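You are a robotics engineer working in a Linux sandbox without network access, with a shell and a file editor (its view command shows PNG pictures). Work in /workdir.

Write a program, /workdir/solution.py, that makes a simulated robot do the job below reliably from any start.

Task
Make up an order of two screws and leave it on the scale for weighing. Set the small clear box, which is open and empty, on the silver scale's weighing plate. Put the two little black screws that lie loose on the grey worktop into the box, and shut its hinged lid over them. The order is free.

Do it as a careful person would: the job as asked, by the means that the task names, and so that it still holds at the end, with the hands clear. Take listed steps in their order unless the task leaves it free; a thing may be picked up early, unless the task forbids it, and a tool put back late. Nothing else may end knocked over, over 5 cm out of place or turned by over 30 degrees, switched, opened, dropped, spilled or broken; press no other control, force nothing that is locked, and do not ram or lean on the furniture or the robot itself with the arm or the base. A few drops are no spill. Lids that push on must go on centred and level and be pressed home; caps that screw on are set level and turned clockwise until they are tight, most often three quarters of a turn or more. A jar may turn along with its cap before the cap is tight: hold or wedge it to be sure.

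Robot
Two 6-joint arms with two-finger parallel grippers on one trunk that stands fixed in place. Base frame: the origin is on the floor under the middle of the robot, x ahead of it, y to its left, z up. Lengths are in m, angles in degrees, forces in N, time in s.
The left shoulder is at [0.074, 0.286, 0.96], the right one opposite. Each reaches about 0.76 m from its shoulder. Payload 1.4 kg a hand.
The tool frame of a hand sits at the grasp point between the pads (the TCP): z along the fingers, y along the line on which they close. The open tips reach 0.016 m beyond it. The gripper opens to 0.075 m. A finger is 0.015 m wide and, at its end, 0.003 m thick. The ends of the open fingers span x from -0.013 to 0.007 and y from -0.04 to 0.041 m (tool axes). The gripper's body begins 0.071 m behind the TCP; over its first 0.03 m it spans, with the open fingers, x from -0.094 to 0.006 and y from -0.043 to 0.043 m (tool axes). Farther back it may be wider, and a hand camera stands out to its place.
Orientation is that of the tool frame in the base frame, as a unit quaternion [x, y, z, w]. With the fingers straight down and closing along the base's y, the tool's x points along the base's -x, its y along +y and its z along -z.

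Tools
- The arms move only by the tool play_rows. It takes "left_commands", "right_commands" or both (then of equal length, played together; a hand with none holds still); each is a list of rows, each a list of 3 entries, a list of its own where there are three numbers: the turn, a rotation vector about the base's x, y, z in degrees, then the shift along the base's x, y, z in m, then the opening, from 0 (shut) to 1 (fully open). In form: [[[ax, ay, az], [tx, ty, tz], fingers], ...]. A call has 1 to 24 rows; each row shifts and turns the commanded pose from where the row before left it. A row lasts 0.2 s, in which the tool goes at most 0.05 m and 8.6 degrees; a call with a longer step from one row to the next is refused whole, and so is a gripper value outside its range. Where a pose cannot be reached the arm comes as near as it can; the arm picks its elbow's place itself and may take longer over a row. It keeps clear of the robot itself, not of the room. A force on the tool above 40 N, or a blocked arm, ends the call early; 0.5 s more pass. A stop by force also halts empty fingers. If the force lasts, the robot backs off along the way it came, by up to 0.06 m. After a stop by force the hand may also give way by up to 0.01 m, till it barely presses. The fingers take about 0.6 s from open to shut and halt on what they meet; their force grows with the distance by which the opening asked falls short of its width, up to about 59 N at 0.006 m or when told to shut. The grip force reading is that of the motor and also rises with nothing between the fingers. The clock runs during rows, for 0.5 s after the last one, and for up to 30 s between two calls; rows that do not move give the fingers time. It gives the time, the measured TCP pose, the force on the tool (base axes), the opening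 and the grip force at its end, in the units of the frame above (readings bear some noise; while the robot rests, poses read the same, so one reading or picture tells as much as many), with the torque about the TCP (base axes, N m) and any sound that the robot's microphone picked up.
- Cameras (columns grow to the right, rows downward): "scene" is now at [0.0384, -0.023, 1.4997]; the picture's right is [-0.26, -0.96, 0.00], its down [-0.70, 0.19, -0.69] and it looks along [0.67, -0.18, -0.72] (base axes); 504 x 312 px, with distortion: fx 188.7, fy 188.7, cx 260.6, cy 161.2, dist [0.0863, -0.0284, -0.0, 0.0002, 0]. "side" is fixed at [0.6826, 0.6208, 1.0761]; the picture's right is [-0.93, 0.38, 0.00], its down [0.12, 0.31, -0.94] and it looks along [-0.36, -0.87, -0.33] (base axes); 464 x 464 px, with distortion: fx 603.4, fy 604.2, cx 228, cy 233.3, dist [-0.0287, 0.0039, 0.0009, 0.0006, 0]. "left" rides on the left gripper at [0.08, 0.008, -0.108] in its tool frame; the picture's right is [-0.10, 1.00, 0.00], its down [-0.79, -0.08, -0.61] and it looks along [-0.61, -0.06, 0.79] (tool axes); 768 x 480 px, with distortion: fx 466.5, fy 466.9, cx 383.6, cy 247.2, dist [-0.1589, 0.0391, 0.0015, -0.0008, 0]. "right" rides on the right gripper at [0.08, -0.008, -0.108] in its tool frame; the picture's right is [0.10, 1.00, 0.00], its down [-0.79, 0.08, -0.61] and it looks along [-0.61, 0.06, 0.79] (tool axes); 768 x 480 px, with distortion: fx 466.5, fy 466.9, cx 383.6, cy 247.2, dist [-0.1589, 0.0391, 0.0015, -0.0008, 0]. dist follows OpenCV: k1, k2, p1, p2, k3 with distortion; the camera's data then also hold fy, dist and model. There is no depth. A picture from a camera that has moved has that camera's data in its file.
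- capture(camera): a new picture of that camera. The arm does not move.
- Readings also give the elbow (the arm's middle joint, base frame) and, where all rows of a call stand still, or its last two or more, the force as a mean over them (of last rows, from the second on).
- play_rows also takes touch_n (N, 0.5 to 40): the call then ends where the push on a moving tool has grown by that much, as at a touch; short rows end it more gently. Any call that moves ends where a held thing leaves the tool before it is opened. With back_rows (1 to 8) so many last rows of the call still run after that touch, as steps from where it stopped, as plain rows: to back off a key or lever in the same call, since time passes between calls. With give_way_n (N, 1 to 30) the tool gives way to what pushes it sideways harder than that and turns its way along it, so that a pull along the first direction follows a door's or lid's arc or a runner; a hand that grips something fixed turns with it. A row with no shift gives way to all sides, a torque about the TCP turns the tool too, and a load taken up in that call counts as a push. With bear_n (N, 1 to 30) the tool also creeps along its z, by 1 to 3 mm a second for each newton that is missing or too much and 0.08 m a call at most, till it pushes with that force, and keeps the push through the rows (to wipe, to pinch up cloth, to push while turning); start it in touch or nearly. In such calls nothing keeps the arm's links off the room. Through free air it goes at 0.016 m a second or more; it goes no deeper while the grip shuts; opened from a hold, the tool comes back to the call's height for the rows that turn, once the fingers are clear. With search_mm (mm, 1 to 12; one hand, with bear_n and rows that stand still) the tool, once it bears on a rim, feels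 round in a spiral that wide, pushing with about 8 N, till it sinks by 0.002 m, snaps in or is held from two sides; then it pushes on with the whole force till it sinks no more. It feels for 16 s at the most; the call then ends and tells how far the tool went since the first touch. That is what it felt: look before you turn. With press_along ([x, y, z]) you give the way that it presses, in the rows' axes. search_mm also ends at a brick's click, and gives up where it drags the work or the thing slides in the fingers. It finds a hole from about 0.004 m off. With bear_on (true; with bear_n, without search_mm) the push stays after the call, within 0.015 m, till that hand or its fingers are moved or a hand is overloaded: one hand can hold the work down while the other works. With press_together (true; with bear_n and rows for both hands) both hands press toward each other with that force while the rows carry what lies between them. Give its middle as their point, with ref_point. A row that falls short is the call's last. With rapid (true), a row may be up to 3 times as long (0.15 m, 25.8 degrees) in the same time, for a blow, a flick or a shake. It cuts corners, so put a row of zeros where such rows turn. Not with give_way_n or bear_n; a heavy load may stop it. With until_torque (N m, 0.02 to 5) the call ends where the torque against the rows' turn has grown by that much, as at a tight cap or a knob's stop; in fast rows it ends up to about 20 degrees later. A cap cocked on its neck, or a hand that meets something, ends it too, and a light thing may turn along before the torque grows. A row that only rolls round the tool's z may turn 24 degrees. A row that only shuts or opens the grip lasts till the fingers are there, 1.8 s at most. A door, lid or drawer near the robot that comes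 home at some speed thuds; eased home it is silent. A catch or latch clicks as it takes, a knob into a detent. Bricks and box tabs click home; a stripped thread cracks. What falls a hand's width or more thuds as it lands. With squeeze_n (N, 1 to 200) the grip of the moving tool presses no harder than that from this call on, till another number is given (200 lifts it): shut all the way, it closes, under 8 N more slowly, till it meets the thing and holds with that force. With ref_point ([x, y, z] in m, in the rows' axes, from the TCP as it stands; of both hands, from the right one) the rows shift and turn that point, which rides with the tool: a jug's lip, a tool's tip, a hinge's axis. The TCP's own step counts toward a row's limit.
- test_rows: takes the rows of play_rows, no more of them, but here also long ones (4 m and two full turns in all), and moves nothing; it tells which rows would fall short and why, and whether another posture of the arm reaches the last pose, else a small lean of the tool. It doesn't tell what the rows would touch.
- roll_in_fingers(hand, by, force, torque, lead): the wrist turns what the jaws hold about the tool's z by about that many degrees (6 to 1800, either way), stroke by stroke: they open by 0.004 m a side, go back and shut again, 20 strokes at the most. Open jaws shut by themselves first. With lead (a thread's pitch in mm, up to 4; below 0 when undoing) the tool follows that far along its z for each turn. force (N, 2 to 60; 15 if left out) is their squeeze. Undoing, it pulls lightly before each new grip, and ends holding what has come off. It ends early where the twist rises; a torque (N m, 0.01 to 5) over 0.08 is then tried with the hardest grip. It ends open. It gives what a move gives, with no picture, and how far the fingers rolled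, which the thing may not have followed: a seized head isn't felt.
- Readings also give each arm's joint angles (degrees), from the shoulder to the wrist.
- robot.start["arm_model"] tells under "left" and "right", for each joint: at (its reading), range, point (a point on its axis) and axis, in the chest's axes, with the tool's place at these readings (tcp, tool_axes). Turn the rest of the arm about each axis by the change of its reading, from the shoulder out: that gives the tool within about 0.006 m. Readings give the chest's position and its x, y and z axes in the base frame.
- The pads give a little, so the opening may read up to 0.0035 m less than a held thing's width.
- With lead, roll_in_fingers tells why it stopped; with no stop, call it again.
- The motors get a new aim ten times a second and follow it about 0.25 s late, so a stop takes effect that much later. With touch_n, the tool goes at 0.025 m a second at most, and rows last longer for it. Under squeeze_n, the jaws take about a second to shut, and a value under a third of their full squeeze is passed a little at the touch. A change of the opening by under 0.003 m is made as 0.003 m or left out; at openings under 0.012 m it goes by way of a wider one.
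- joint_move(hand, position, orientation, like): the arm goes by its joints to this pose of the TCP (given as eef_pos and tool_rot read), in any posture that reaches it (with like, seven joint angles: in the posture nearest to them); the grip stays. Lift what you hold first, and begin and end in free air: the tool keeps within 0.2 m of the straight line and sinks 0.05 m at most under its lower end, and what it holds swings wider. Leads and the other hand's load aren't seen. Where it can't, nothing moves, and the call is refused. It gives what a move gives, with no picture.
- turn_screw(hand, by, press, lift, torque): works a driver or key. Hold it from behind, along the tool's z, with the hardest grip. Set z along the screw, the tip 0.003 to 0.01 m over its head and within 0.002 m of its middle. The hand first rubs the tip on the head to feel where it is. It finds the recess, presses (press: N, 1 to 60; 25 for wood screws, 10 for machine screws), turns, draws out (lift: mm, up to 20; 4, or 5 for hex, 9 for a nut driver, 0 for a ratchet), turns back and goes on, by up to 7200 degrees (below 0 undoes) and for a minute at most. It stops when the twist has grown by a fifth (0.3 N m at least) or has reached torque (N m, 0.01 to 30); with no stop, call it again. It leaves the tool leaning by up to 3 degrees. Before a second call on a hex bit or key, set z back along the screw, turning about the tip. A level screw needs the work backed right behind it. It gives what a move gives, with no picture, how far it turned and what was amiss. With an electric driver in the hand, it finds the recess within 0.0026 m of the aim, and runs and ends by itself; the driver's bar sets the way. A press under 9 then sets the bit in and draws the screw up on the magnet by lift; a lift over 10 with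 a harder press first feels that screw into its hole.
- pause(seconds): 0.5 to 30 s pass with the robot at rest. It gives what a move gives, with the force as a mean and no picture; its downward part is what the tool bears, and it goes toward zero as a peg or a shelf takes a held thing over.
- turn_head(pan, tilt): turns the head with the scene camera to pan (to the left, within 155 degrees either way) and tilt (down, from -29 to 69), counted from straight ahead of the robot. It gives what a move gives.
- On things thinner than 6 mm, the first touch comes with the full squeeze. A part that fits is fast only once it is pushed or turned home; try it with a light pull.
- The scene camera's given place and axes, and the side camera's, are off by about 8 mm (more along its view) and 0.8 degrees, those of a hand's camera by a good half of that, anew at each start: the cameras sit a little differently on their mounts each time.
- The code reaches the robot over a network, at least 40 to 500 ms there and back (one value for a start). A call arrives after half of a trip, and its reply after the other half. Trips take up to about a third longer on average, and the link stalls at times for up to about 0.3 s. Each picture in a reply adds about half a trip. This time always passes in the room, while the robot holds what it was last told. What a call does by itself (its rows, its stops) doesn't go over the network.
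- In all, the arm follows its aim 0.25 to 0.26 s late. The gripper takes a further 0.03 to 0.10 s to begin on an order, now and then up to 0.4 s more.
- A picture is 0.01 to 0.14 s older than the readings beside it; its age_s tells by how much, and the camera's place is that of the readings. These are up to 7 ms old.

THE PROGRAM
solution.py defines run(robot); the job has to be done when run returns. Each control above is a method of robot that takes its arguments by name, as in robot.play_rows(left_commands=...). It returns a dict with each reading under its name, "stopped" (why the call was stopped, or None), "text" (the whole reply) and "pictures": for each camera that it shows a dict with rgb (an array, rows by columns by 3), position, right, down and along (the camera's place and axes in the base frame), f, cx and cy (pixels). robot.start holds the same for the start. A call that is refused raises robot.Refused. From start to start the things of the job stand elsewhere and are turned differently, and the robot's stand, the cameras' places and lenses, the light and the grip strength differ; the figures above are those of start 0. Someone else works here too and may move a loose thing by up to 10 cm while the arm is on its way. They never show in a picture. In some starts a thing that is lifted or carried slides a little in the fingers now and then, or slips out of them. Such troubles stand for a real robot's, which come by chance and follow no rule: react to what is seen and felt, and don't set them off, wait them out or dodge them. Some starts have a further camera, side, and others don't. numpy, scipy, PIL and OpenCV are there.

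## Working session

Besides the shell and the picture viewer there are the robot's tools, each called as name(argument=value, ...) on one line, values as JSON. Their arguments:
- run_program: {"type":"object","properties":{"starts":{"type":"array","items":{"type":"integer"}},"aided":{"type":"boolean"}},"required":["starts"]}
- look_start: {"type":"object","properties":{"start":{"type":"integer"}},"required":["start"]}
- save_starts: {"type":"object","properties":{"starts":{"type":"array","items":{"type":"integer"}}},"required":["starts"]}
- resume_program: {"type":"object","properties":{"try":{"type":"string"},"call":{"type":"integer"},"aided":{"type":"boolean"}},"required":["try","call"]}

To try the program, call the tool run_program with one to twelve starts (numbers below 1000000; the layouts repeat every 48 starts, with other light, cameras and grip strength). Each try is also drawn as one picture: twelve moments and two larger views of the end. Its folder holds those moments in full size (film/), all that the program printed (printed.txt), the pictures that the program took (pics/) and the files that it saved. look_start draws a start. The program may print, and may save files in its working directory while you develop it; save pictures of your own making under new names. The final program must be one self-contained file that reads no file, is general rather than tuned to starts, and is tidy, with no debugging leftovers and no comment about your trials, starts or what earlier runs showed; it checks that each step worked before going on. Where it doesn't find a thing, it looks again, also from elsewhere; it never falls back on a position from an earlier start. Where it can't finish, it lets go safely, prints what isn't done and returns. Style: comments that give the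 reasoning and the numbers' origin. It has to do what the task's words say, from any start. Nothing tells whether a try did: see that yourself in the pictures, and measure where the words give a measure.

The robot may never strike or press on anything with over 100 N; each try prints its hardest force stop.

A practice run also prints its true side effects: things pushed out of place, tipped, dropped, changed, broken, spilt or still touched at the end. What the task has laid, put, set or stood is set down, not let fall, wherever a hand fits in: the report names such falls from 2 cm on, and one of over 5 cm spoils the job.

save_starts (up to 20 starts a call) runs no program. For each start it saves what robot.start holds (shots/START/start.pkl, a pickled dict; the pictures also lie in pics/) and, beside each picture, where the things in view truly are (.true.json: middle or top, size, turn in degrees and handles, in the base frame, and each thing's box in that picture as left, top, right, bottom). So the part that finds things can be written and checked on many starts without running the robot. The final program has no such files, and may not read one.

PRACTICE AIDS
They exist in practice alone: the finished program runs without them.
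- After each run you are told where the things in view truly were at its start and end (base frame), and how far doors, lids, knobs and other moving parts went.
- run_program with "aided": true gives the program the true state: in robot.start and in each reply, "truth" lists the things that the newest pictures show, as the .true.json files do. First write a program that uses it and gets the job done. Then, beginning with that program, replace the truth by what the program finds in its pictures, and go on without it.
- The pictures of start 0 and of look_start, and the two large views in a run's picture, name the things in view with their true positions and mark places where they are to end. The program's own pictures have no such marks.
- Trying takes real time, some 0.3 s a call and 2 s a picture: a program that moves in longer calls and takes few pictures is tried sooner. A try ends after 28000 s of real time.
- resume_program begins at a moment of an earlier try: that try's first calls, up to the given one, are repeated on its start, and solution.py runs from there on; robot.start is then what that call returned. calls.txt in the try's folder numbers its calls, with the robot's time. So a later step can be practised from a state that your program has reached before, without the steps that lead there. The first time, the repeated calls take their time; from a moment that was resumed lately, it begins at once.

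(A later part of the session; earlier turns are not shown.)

```bash
cd /workdir && cat src/f_job.py
```

```text
# ---- The job ----

SCREWS = 2
MOST_STEPS = 30  # the job takes five steps if nothing goes wrong
# The left hand's fingertips, heading, lean and gap for the first pictures; the right hand's are mirrored. They overlap,
# take in the whole work area, and differ enough in posture and gap to tell the arms' and cameras' errors apart.
SURVEY = [((0.33, 0.20, 0.96), 0, -5, 0.075), ((0.42, 0.22, 0.92), 0, 15, 0.03), ((0.40, 0.12, 0.93), -15, 0, 0.01)]
# Spots whose pictures from 13 cm away cover the work area, for a thing that is missing.
LOOKOUTS = [np.array([x, y, TOP]) for x, wide in ((0.32, 0.2), (0.4, 0.28), (0.53, 0.22), (0.66, 0.26))
            for y in (-wide, -0.08, 0.08, wide)]
# Scores (1 is a perfect match) from which a find counts. The fewer places are tried, the less a chance match reaches,
# so a box needs the most anywhere in the room, less near its last place, and the least right on it.
SURE_SCALE, SURE_SCREW = 0.3, 0.87
SURE_BOX, MOVED_BOX, SAME_BOX = 0.45, 0.35, 0.26
LID_ANGLES = range(0, 151, 10)


class Hold(NamedTuple):
    """Where the thing in the hand was taken, and its width between the fingers."""
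    grip: Pose
    width: float


class Job:
    """Always does the first step that isn't done, by what is known of the room; a setback only changes that."""

    def __init__(self, robot):
        self.room = Room()
        self.arms = [Arm(robot, name, self.room) for name in ("right", "left")]
        self.map = WorktopMap([arm.calibration for arm in self.arms])
        self.arm = self.arms[0]  # the one at work; the other is parked
        self.held = None
        self.expected_box = self.expected_screw = np.r_[(WORK_LOW + WORK_HIGH) / 2, TOP]  # where a search begins
        self.loose = []  # screws seen outside the box
        self.inside = []  # screws seen in the box (its own axes)
        self.released = []  # spots along the box at which the fingers let a screw go
        self.decoys = []  # places of finds that may have been false
        self.surveys = self.lifted = self.misses = self.pushes = self.folds = 0
        self.filled = self.shut = False

    def work(self):
        room = self.room
        for _ in range(MOST_STEPS):
            try:
                if room.scale is None:
                    self.survey()
                elif room.box is None:
                    self.seek_box()
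                elif not self.box_on_plate() or self.lid_out_of_reach():
                    self.set_box_on_plate(feasible(plan_stand(self.arms, room.scale, room.box), "the box").goal)
                elif not self.filled:
                    self.fill_box()
                elif not self.shut:
                    self.shut_lid()
                else:
                    return
            except Setback as setback:
                note('SETBACK', setback, truth=True)
                self.withdraw()
            except Stuck:
                # What seems impossible may rest on a wrong find, so everything is surveyed once more before giving up.
                if self.surveys > 1:
                    raise
                note('SETBACK', 'stuck', truth=True)
                self.withdraw()
                room.scale = None
        raise Stuck("too many steps went wrong")

    def box_on_plate(self):
        room = self.room
        return bool(room.scale and room.box and room.box.point[2] == PLATE and on_pan(room.scale, room.box, 0))

    def lid_out_of_reach(self):
        """Whether the box must be turned for its lid; at twice a carry's cost, that is sure to pay."""
        return not self.shut and plan_fold(self.arms, self.room.box).cost > 2 * SECOND_CARRY

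    def left_to_do(self):
        steps = {"set the box on the scale": self.box_on_plate(), "put both screws in": self.filled,
                 "shut the lid": self.shut}
        return [step for step, done in steps.items() if not done]

    # Moving and looking

    def park(self, arm):
        if norm(arm.pose.tip - arm.parking.tip) > 0.01:
            arm.travel(arm.parking._replace(gap=arm.pose.gap), 0.04)

    def bring(self, arm, pose):
        """Take one hand to a pose, with the other out of its way, and look from there."""
        if arm is not self.arm:
            self.park(self.arm)
        self.arm = arm
        arm.travel(pose, 0.035)
        return self.look()

    def look(self, touching=False):
        """A picture from the hand at work, which also tells where its fingertips truly are."""
        arm = self.arm
        view = View(arm.picture(), arm.calibration, arm.gap(), touching)
        self.map.add(view)
        arm.offset = np.zeros(3)
        if view.matches >= PLACED:
            arm.offset = view.place + view.axes @ arm.calibration.tip_seen - arm.measured().tip
        note('look', arm.name[0], view.matches, arm.offset * 1000, truth=True)
        if scale_is_missing(view, self.room.scale):
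            self.room.scale = None
            raise Setback("the scale isn't where it was")
        self.room.cabinet = self.room.cabinet or find_cabinet(self.map.views, self.room.scale)
        return view

    def step_back(self):
        """Look at what lies under the lifted fingertips; the more the hand leans, the farther back it must be."""
        pose = self.arm.pose
        return self.bring(self.arm, pose.shifted(-0.0008 * pose.lean * ahead(pose.heading)))

    def withdraw(self):
        """Set whatever the hand holds down where it was taken, and lift the hand clear."""
        arm = self.arm
        for _ in range(3):
            with suppress(Setback):
                if self.held and arm.holds(self.held.width):
                    if self.room.box is None:
                        arm.rise(PLATE + 0.045)
                    arm.travel(self.held.grip.backed(0.045), 0.02)
                    arm.follow([self.held.grip.raised(0.012)], 0.01)
                    arm.follow([self.held.grip.raised(-0.002)], 0.006, push=True)
                self.let_go()
                return

    def let_go(self):
        """Open just enough to free what is held (wider, the fingers would jam in the box), and rise over the lid."""
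        arm = self.arm
        if arm.pose.gap < 0.01:
            arm.grip(max(arm.gap() + (0.005 if arm.gap() < 0.02 else 0.009), 0.012), squeeze_n=200)
        self.held, arm.load = None, np.zeros((0, 3))
        arm.rise(PLATE + 0.04)

    def search_from(self, point):
        """Pictures of this point and then of ever farther spots, each from both arms where they can see it."""
        for spot in [point] + sorted(LOOKOUTS, key=lambda spot: norm(spot - point)):
            for arm in sorted(self.arms, key=lambda arm: norm(arm.shoulder - spot)):
                heading = arm.bearing(spot)
                # As steeply as the arm's reach allows, and with the fingers together, so that they hide little.
                poses = (Pose(spot - back * ahead(heading), heading, lean, gap=0.012).backed(0.13)
                         for back, lean in ((0.03, 0), (0.03, 15), (0.03, 30), (0.06, 35), (0.10, 35)))
                pose = next((pose for pose in poses if arm.strain(pose) < 1), None)
                # More than 15 cm across the middle, an arm would come near the parked one.
                if pose and spot[1] * arm.side > -0.15:
                    yield self.bring(arm, pose)

    # Finding the things

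    def survey(self):
        """Calibrate both arms and find the things. If it has to be done again, it is done from a little elsewhere."""
        views, room = [], self.room
        elsewhere = np.array([-0.02, -0.03, 0.02]) * (self.surveys % 3)
        self.surveys += 1
        self.park(self.arms[1])
        if self.surveys > 1:
            self.park(self.arms[0])
        for arm in self.arms:
            self.arm, shots = arm, []
            for tip, heading, lean, gap in SURVEY:
                arm.follow([Pose((tip + elsewhere) * [1, arm.side, 1], heading * arm.side, lean, gap=gap)], 0.045)
                shots.append((arm.picture(), arm.calibration, arm.gap()))
            measure_fingertips([View(*shot) for shot in shots])
            views += [View(*shot) for shot in shots]
            self.park(arm)
        self.map.begin(views)
        scale = find_scale(views)
        if scale.score < SURE_SCALE:
            raise Setback("the scale wasn't seen")
        room.scale, room.cabinet, room.box, self.loose = scale, find_cabinet(views, scale), None, []
        # One hand's pictures do for a first try, in half the time; seek_box follows if they don't show the box.
        self.spot_box(views[:len(SURVEY)], WORK_LOW, WORK_HIGH)
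        if room.box:
            self.expected_box = room.box.point
        for view in views:
            self.spot_loose_screws(view)
        note([v.matches for v in views], 'scale', room.scale, 'cab', room.cabinet, 'box', room.box, 'scr', *self.loose)

    def spot_box(self, views, low, high):
        """Look for the box between two corners of the floor plan: on the worktop, or else on the scale."""
        room = self.room
        for level in (TOP, PLATE):
            for box in find_box(views, low, high, level, room.lid):
                note('spot_box', box)
                on_level = (scale_distance(room.scale, box.point) < 0) == (level == PLATE)
                doubted = any(norm(box.point - decoy) < 0.02 for decoy in self.decoys)
                if on_level and room.before_cabinet(box.point[None])[0] > 0 and box.score >= SURE_BOX + 0.1 * doubted:
                    room.box = box
                    return

    def seek_box(self):
        for view in self.search_from(self.expected_box):
            # A picture has its middle about 10 cm before the camera; far from that, other edges can pass for the box.
            middle = view.place[:2] + 0.1 * ahead(self.arm.pose.heading)[:2]
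            self.spot_box([view], np.maximum(middle - 0.16, WORK_LOW), np.minimum(middle + 0.16, WORK_HIGH))
            if self.room.box:
                return
        raise Stuck("the box wasn't found")

    def check_box(self, view, reach=0.015, lids=None):
        """Measure the box anew from close by (and its lid, if angles are given), and count the screws in it."""
        room = self.room
        box, lid = refind_box(view, room.box, reach, lids or (room.lid,))
        note('box', box, lid)
        if box.score < (SAME_BOX if box.near(room.box, 0.005, 8) else MOVED_BOX):
            self.decoys.append(room.box.point)
            room.box = None
            raise Setback("the box isn't where it was")
        room.box, room.lid, self.expected_box = box, lid, box.point
        self.count_screws(view)
        return box

    def count_screws(self, view):
        """Walls and glare may hide a screw but never add one, so the largest count stands."""
        box = self.room.box

        def in_box(points):
            return block_distance(box.to_local(points)[:, :2], 0, BOX_HALF) < 0

        if self.lifted:
            seen = spot_screws(view, box.point[2] + BOX_FLOOR, in_box)
            note('inside', *seen)
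            if len(seen) >= len(self.inside):
                self.inside = [box.to_local(screw.point) for screw in seen[:self.lifted]]

    def spot_loose_screws(self, view):
        """Remember the sure screws that this picture shows outside the box; give these and the faint ones too.

        The other screws in the room lie in drawers or on other ground, so the worktop's speckle has to show about a
        screw. One that has slipped from the fingers may also lie on the scale.
        """
        room = self.room
        speckled = cv2.blur(view.worktop.astype(np.float32), (50, 50))

        def beside_box(points):
            """Seen at a slant, a screw on the box's raised floor seems to lie behind the box."""
            if room.box is None:
                return True
            both = np.array([points, view.crossing(points, room.box.point[2] + BOX_FLOOR + SCREW_AXIS)])
            return block_distance(room.box.to_local(both)[..., :2], 0, BOX_HALF).min(0) > 0.001

        def on_worktop(points):
            cells = (points[:, :2] - GRID_POINTS[0, 0, :2]) / GRID
            return ((sample(speckled, cells) > 0.2) & (room.before_cabinet(points) > 0) & beside_box(points)
                    & ~hidden_by_scale(view, room.scale, points, 0.0))

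        def on_scale(points):
            # The strip that holds display and button is left out, as the digits are black and as large as a screw.
            panel = block_distance(room.scale.to_local(points)[:, :2], [-0.086, -0.017], [0.0125, 0.048])
            return (scale_distance(room.scale, points) < -0.002) & (panel > 0.002) & beside_box(points)

        seen = spot_screws(view, TOP, on_worktop) + (spot_screws(view, PLATE, on_scale) if self.lifted else [])
        for screw in seen:
            if screw.score >= max([SURE_SCREW] + [other.score for other in self.loose if other.near(screw, 0.015)]):
                self.forget(screw)
                self.loose.append(screw)
        return seen

    def forget(self, screw):
        """Finds within 15 mm, a screw's length and a picture's error, are the same screw."""
        self.loose = [other for other in self.loose if not other.near(screw, 0.015)]

    def spot_again(self, view, screw):
        return next((seen for seen in self.spot_loose_screws(view) if seen.near(screw, 0.025)), None)

    # The box

    def set_box_on_plate(self, stand):
        room = self.room
        plan = plan_carry(plan_grips(self.arms, room.box), room.box, stand)
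        arm = plan.arm
        note('stand', stand, 'carry', plan)
        # Two looks on the way down: the first finds a box that has been moved, the second sets the aim.
        box = self.check_box(self.bring(arm, plan.pose.backed(0.035)))
        _, _, grip, width = feasible(plan_carry(plan_grips([arm], box), box, stand), "the box", Setback)
        arm.settle(grip.backed(0.015), 0.002)
        before, box = box, self.check_box(self.look(), 0.006)
        grip = carried(grip, before, box)
        arm.settle(grip, 0.002)
        note(arm, 'down', grip)
        # A single wall bears the full squeeze, which keeps the box level; the hollow box as a whole gets far less.
        arm.grip(0.0, squeeze_n=200 if width == WALL else 15)
        note(arm, 'shut', grip)
        if not arm.holds(width):
            raise Setback("the box isn't gripped as meant")
        grip = grip._replace(tip=np.r_[grip.tip[:2], arm.measured().tip[2]], gap=0.0)
        self.held = Hold(grip, width)
        corners = np.r_[rectangle(BOX_HALF, 0), [lid_point(room.lid, LID_WIDTH, s * BOX_HALF[0]) for s in (-1, 1)]]
        room.box, arm.load = None, (box.to_world(corners) - grip.tip) @ grip.tool
        down = carried(grip, box, stand)
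        try:
            arm.rise(grip.tip[2] + PLATE + 0.012 - box.point[2])
            arm.travel(down.raised(0.015), 0.025)
            self.look()
            note(arm, 'over pan', down)
            # Aimed 4 mm too low, the box is sure to stand before the fingers open; the soft arm makes that a few N.
            arm.follow([down.raised(-0.004)], 0.006, push=True)
            note(arm, 'down', down)
        finally:
            self.expected_box = np.r_[arm.measured().tip[:2], TOP]
        room.box = stand
        self.let_go()
        self.check_box(self.step_back(), 0.02)

    # The screws

    def fill_box(self):
        """Fetch one more screw, or find the box filled.

        Two screws that touch, or one that lies against a wall, may not show in the box. They count as well if the
        fingers let them go in there and none is to be seen anywhere else.
        """
        if len(self.inside) < SCREWS and (len(self.released) >= SCREWS or not self.loose):
            self.seek_screws()
        if len(self.inside) < SCREWS and self.loose:
            self.fetch_screw(min(self.loose, key=lambda s: norm(s.point - self.arm.shoulder) - 5 * s.score))
        elif max(len(self.inside), len(self.released)) >= SCREWS:
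            self.filled = True
        else:
            raise Stuck("a screw wasn't found")

    def seek_screws(self):
        """Look into the box along its length, then over the whole worktop, till a missing screw shows."""
        if self.lifted >= SCREWS:
            plan = feasible(plan_fold(self.arms, self.room.box), "the box")
            self.check_box(self.bring(plan.arm, plan.pose.backed(0.045)))
        views, faint = self.search_from(self.expected_screw), []
        while len(self.inside) < SCREWS and not self.loose and (view := next(views, None)):
            faint += self.spot_loose_screws(view)
            self.count_screws(view)
        # A screw on the worktop's very edge only shows faintly; but unlike a thing beyond the edge, it shows at the
        # same place from different sides.
        if not self.loose and len(self.released) < SCREWS:
            note('faint', *faint)
            for screw in sorted(faint, key=lambda screw: -screw.score):
                doubted = any(norm(screw.point - decoy) < 0.015 for decoy in self.decoys)
                if not doubted and sum(screw.near(other, 0.004) for other in faint) > 1:
                    self.loose.append(screw)
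                    self.decoys.append(screw.point)

    def fetch_screw(self, screw):
        """Put a screw into the box; or first move the box, if it stands in the way of a much better grip."""
        box = self.room.box
        fillers = [arm for arm in self.arms if self.drop_for(arm).cost < 15]  # at most 3 mm short of room
        plan, unhindered = plan_screw(fillers, screw, self.misses, box), plan_screw(self.arms, screw, self.misses)
        note('screw', screw, plan, unhindered, 'local', box.to_local(screw.point) * 1000)
        stand = plan.cost > unhindered.cost + 3 and plan_stand(self.arms, self.room.scale, box, unhindered).goal
        if stand:
            self.set_box_on_plate(stand)
        else:
            self.pick_screw(screw, feasible(plan, "a screw"))
            self.drop_screw()

    def pick_screw(self, screw, plan):
        arm, self.expected_screw = plan.arm, screw.point
        screw = self.refind_screw(self.bring(arm, plan.pose.backed(0.035)), screw)
        if screw.upright:
            self.push_over(screw, plan.pose)
        # This close to the worktop, the hand may only turn a little; for more it starts afresh from above.
        _, _, grip, endwise = again = plan_screw([arm], screw, self.misses, self.room.box, plan.pose.heading)
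        if again.cost > plan.cost + 2 or norm(turn_of(grip.tool @ plan.pose.tool.T)) > 25:
            raise self.missed(screw, "the screw lies otherwise than it seemed")
        arm.follow([grip.backed(0.008).raised(0.004)], 0.008)
        for _ in range(3):
            self.land(grip)
            # Between the fingers the screw lies in shadow; if it doesn't show there, the earlier measure stands.
            screw = self.spot_again(self.look(touching=True), screw) or screw
            grip = screw_grip(screw, grip.heading, grip.lean, endwise)
            note('miss', (arm.measured().tip - grip.tip) @ turn([0, 0, grip.heading]) * 1000)
            if on_target(arm.measured(), grip):
                break
        if (grip.tip - arm.measured().tip) @ ahead(grip.heading) > 0.002:
            raise self.missed(screw, "the fingers fall short of the screw, and would push it away")
        width = SCREW_LENGTH if endwise else SCREW_HEAD
        if endwise:
            self.pinch_gently()
        else:
            arm.grip(SCREW_HEAD - 0.0011, squeeze_n=200)  # about 10 N, at the fingers' 59 N for 6 mm
        note(arm, 'shut', grip)
        if not arm.holds(width):
            raise self.missed(screw, "the screw isn't gripped as meant")
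        self.forget(screw)
        self.lifted, self.misses = self.lifted + 1, 0
        self.held = Hold(grip._replace(gap=arm.pose.gap), width)

    def refind_screw(self, view, screw):
        """Measure a screw anew. A glint can spoil its shape; if its place is still dark, the old measure stands."""
        seen = self.spot_again(view, screw)
        note('seen', seen)
        self.forget(screw)
        if seen:
            self.forget(seen)
            self.loose.append(seen)
        elif not dark_at(view, screw.point + SCREW_AXIS * UP):
            raise Setback("the screw isn't where it was")
        return seen or screw

    def missed(self, screw, why):
        """Count a miss. After two, a faint find may be no screw at all, and has to show anew."""
        self.misses += 1
        if screw.score < SURE_SCREW and self.misses >= 2:
            self.forget(screw)
        return Setback(why)

    def push_over(self, screw, near):
        """Lay a standing screw down with one finger's pad, or it might stand in the box too, under the lid.

        Pushed low it only slides, so the pad rises as it goes and meets it about 8 mm up. It falls once that point has
        gone 6 mm; the pad goes 10. Every fourth push stays low, in case the screw only seems to stand. Pushes go toward
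        the scale, and so away from the worktop's edges, if that leaves the other finger the 50 mm that it needs.
        """
        arm, scale = self.arm, self.room.scale
        self.pushes += 1
        slope = 0.4 if self.pushes % 4 else 0
        beside = near._replace(tip=screw.point + 0.0035 * UP - 0.001 * ahead(near.heading))
        way = np.sign(beside.tool[:, 1] @ (scale.point - screw.point)) * beside.tool[:, 1]
        if screw.point[2] == TOP and scale_distance(scale, screw.point + 0.05 * way) < 0:
            way = -way
        arm.settle(beside, 0.002)
        arm.follow([beside.shifted((beside.gap / 2 + 0.01) * (way + slope * UP))], 0.01, push=True)
        self.expected_screw = screw.point
        self.forget(screw)
        raise Setback("the screw stood on its head")

    def land(self, grip):
        """Set the open fingertips down about a screw.

        The joints' friction scatters a landing by about as much as the pads allow, and on the ground the fingertips
        stick. So the hand hops, taking half of each miss off its aim, till a landing is good.
        """
        arm, drift = self.arm, np.zeros(3)
        for _ in range(6):
            aim = grip.shifted(-drift)
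            arm.follow([aim.raised(0.006), aim.raised(-0.002)], 0.003, push=True)
            note('hop', (arm.measured().tip - grip.tip) @ turn([0, 0, grip.heading]) * 1000)
            if on_target(arm.measured(), grip):
                return
            drift += 0.5 * (arm.measured().tip - grip.tip) * [1, 1, 0]

    def pinch_gently(self):
        """Take a screw end to end. A hard pinch this low on the pads could shoot it away.

        4 N is the least that surely slides the fingers over the ground; if they stop short, they get 9 N. Asked for
        7.5 mm, they stay off a screw that swings crosswise. A reading of 12 to 30 N means that they met the screw too
        fast for the limit, and then they close anew from a little wider.
        """
        arm = self.arm
        for opening in (arm.pose.gap, 0.0165, 0.018):
            if opening != arm.pose.gap:
                arm.grip(opening, squeeze_n=200)
            arm.grip(0.0075, squeeze_n=4)
            if arm.gap() > SCREW_LENGTH + 0.0003:
                arm.grip(0.0075, squeeze_n=9)
            note(arm, 'pinch')
            if not 12 < arm.squeeze() < 30:
                return

    def check_hold(self):
        if not self.arm.holds(self.held.width):
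            raise Setback("the screw has left the fingers")

    def drop_for(self, arm, gap=0.016):
        """Plan a screw's place in the box. The first one leaves the other arm the end that is nearer to it."""
        box, other = self.room.box, next(other for other in self.arms if other is not arm)
        reserved = np.copysign(DROP_SPOTS[-1], box.to_local(other.shoulder)[0])
        return plan_drop(arm, box, gap, [point[0] for point in self.inside] or self.released or [reserved])

    def drop_screw(self):
        """Carry the screw low, look at the box from 9 mm over its walls, and let go just over its floor."""
        arm, box = self.arm, self.room.box
        try:
            arm.rise(PLATE + (0.04 if self.held.grip.tip[2] >= PLATE else 0.006))
            self.check_hold()
            arm.offset = np.zeros(3)  # it was measured on an arm that was bent by the touch
            _, _, drop, spot = feasible(self.drop_for(arm, arm.pose.gap), "the box", Setback)
            arm.travel(drop.raised(0.02), 0.025)
            drop = carried(drop, box, self.check_box(self.look()))
            arm.settle(drop.raised(0.014))
            arm.follow([drop], 0.005)
            note(arm, 'in', drop)
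        finally:
            self.expected_screw = np.r_[arm.measured().tip[:2], TOP]
        self.check_hold()
        self.released.append(spot)
        self.let_go()
        self.check_box(self.step_back())

    # The lid

    def shut_lid(self):
        room = self.room
        plan = feasible(plan_fold(self.arms, room.box), "the lid")
        arm = plan.arm
        note('fold', plan)
        box = self.check_box(self.bring(arm, plan.pose.backed(0.045)), lids=LID_ANGLES if self.folds else None)
        if not self.lid_is_home():
            self.fold_lid(feasible(plan_fold([arm], box), "the lid", Setback).pose)
        self.shut = self.lid_is_home()

    def lid_is_home(self):
        """The lid is seen to lie flat, and its catch was heard; or it stayed silent though pressed a second time."""
        return self.room.lid <= 10 and (self.room.clicked or self.folds > 1)

    def fold_lid(self, level):
        """Shut the lid between the fingers of one hand: the box is so light that any other push would only move it."""
        arm, room, box = self.arm, self.room, self.room.box
        self.folds, room.clicked = self.folds + 1, False
        arm.settle(level.raised(0.03), 0.002)
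        arm.follow([level], 0.008, push=True)
        note(arm, 'down', level)
        # Closing softly, one finger raises the lid till it stands upright, while the other backs the front wall.
        arm.grip(0.06, squeeze_n=2)
        if room.lid > LID_LAID_BACK:
            arm.grip(0.04)
            note(arm, 'upright', level)
            room.box = box = slid(box)
            arm.grip(0.06)
        # Rolled, the hand closes on. The raised finger tips the lid over and comes down on it, till the catch clicks.
        for gap in (0.062, 0.052, 0.044, 0.036, 0.028, 0.022, 0.017):
            arm.follow([fold_pose(level, box, gap)], 0.005, push=True)
            note(arm, f'fold {gap}', arm.pose)
            if room.clicked:
                break
        # Both fingers come free before the hand rises, or the front one might catch the lid's edge.
        arm.follow([fold_pose(level, box, gap + 0.012).shifted(0.003 * (UP - box.axes[:, 1]))], 0.005, squeeze_n=200)
        arm.rise(PLATE + 0.05)
        self.check_box(self.bring(arm, level.backed(0.045)), lids=LID_ANGLES)


def run(robot):
    job = Job(robot)
    try:
        job.work()
    except (Stuck, robot.Refused) as trouble:
        print(f"Stopped, as {trouble}. Not done: {'; '.join(job.left_to_do())}.")
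        with suppress(robot.Refused):
            job.withdraw()
    for arm in job.arms:
        with suppress(Setback, robot.Refused):
            job.park(arm)
```

View /workdir/runs/059_start40701/film.png

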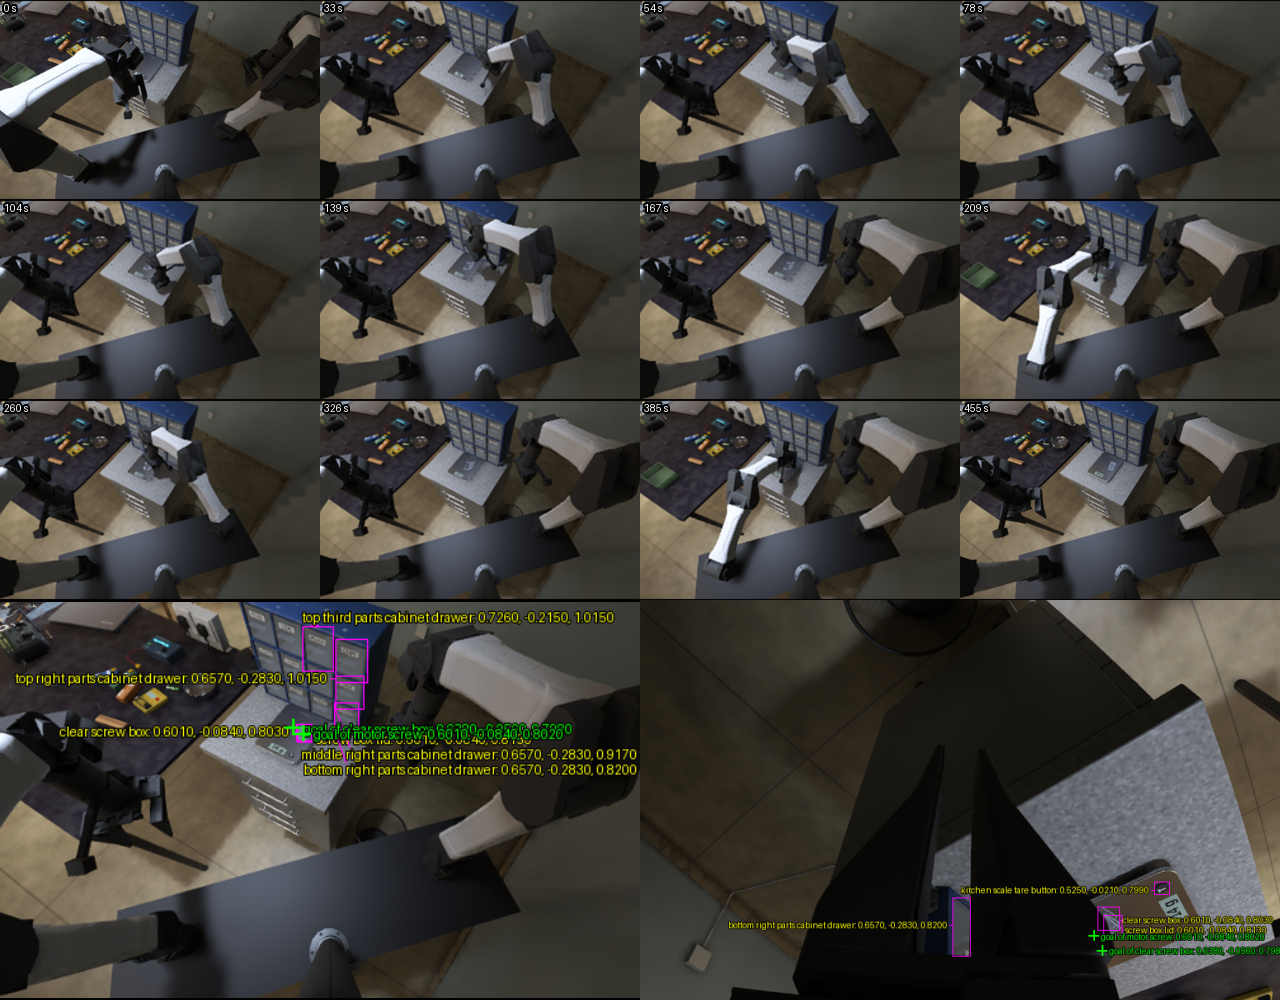

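```bash
cd /workdir && ls runs/059_start40701/pics | tr '\n' ' ' | sed 's/[0-9]*_[a-z]*.json //g'; echo; ls runs/059_start40701/film; cut -c1-170 runs/059_start40701/calls.txt | tail -150
```

```text
000_left.png 000_right.png 000_scene.png 000_side.png 004_right.png 006_right.png 008_right.png 012_left.png 014_left.png 016_left.png 021_right.png 024_right.png 030_right.png 036_right.png 039_right.png 043_right.png 049_right.png 055_right.png 058_right.png 061_right.png 065_right.png 074_right.png 086_right.png 088_right.png 090_right.png 094_left.png 096_left.png 098_left.png 103_right.png 105_right.png 109_right.png 121_left.png 128_left.png 134_left.png 155_left.png 157_left.png 162_right.png 166_left.png 170_right.png 176_right.png 182_right.png 189_right.png 196_right.png 203_left.png 208_left.png 210_left.png 214_right.png 220_right.png 226_right.png 234_right.png 239_left.png 260_left.png 285_left.png 
00_0s.png
01_33s.png
02_54s.png
03_78s.png
04_104s.png
05_139s.png
06_167s.png
07_209s.png
08_260s.png
09_326s.png
10_385s.png
11_455s.png
99 173.1 s capture
100 176.0 s play_rows
101 178.2 s pause
102 180.6 s play_rows
103 183.1 s play_rows
104 184.7 s play_rows
105 184.9 s capture
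106 187.8 s play_rows
107 189.1 s play_rows
108 193.3 s play_rows
109 195.5 s pause
110 195.6 s capture
111 197.7 s play_rows
112 199.9 s pause
113 201.1 s play_rows
114 203.3 s pause
115 204.3 s play_rows
116 205.4 s play_rows
117 206.5 s play_rows
118 207.9 s play_rows
119 209.3 s play_rows
120 211.5 s pause
121 212.9 s play_rows
122 215.1 s pause
123 216.1 s play_rows
124 217.4 s play_rows
125 218.2 s play_rows
126 220.6 s play_rows
127 222.8 s pause
128 222.9 s capture
129 224.9 s play_rows
130 225.2 s capture
131 231.4 s play_rows
132 232.3 s play_rows
133 236.3 s play_rows
134 236.5 s capture
135 241.2 s play_rows
136 245.8 s play_rows
137 245.9 s capture
138 251.3 s play_rows
139 256.0 s play_rows
140 258.1 s pause
141 258.3 s capture
142 260.4 s play_rows
143 262.5 s pause
144 264.2 s play_rows
145 266.4 s pause
146 266.5 s capture
147 269.0 s play_rows
148 271.2 s pause
149 272.8 s play_rows
150 274.6 s play_rows
151 274.8 s capture
152 277.0 s play_rows
153 278.5 s play_rows
154 280.1 s play_rows
155 281.9 s play_rows
156 283.4 s play_rows
157 284.9 s play_rows
158 285.0 s capture
159 286.9 s play_rows
160 288.8 s play_rows
161 290.3 s play_rows
162 292.2 s play_rows
163 293.8 s play_rows
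164 294.0 s capture
165 295.5 s play_rows
166 297.0 s play_rows
167 298.7 s play_rows
168 303.0 s play_rows
169 307.1 s play_rows
170 307.2 s capture
171 308.8 s play_rows
172 314.3 s play_rows
173 315.4 s play_rows
174 317.5 s pause
175 317.7 s capture
176 321.7 s play_rows
177 321.8 s capture
178 325.9 s play_rows
179 330.1 s play_rows
180 330.3 s capture
181 332.2 s play_rows
182 333.9 s play_rows
183 335.5 s play_rows
184 337.2 s play_rows
185 338.9 s play_rows
186 339.0 s capture
187 341.2 s play_rows
188 342.3 s play_rows
189 345.2 s play_rows
190 347.3 s pause
191 347.5 s capture
192 349.2 s play_rows
193 350.4 s play_rows
194 351.5 s play_rows
195 353.2 s play_rows
196 355.3 s pause
197 357.1 s play_rows
198 359.3 s pause
199 359.5 s capture
200 365.3 s play_rows
201 370.9 s play_rows
202 371.7 s play_rows
203 371.9 s capture
204 376.3 s play_rows
205 378.5 s pause
206 379.3 s play_rows
207 380.4 s play_rows
208 381.2 s play_rows
209 383.0 s play_rows
210 384.7 s play_rows
211 386.6 s play_rows
212 387.7 s play_rows
213 389.4 s play_rows
214 390.4 s play_rows
215 391.7 s play_rows
216 392.7 s play_rows
217 393.8 s play_rows
218 395.4 s play_rows
219 396.7 s play_rows
220 398.0 s play_rows
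221 401.3 s play_rows
222 403.4 s pause
223 403.5 s capture
224 408.9 s play_rows
225 411.1 s pause
226 412.8 s play_rows
227 414.9 s pause
228 416.8 s play_rows
229 418.9 s pause
230 420.1 s play_rows
231 422.3 s pause
232 423.7 s play_rows
233 425.4 s play_rows
234 428.0 s play_rows
235 429.1 s play_rows
236 430.6 s play_rows
237 431.7 s play_rows
238 432.9 s play_rows
239 434.3 s play_rows
240 435.8 s play_rows
241 436.9 s play_rows
242 439.0 s play_rows
243 441.1 s pause
244 445.1 s play_rows
245 447.3 s pause
246 447.4 s capture
247 453.7 s play_rows
248 454.7 s play_rows
```

```bash
cd /workdir && python3 - <<'E'
import cv2, numpy as np
d='runs/059_start40701/pics/'
names=['220_right','226_right','234_right','239_left','260_left','285_left']
ims=[cv2.imread(d+n+'.png') for n in names]
for im,n in zip(ims,names): cv2.putText(im,n,(10,25),0,0.8,(0,255,255),2)
cv2.imwrite('/tmp/m1.png',np.vstack([np.hstack(ims[i:i+2]) for i in (0,2,4)]))
E
```

```text
(no output)
```

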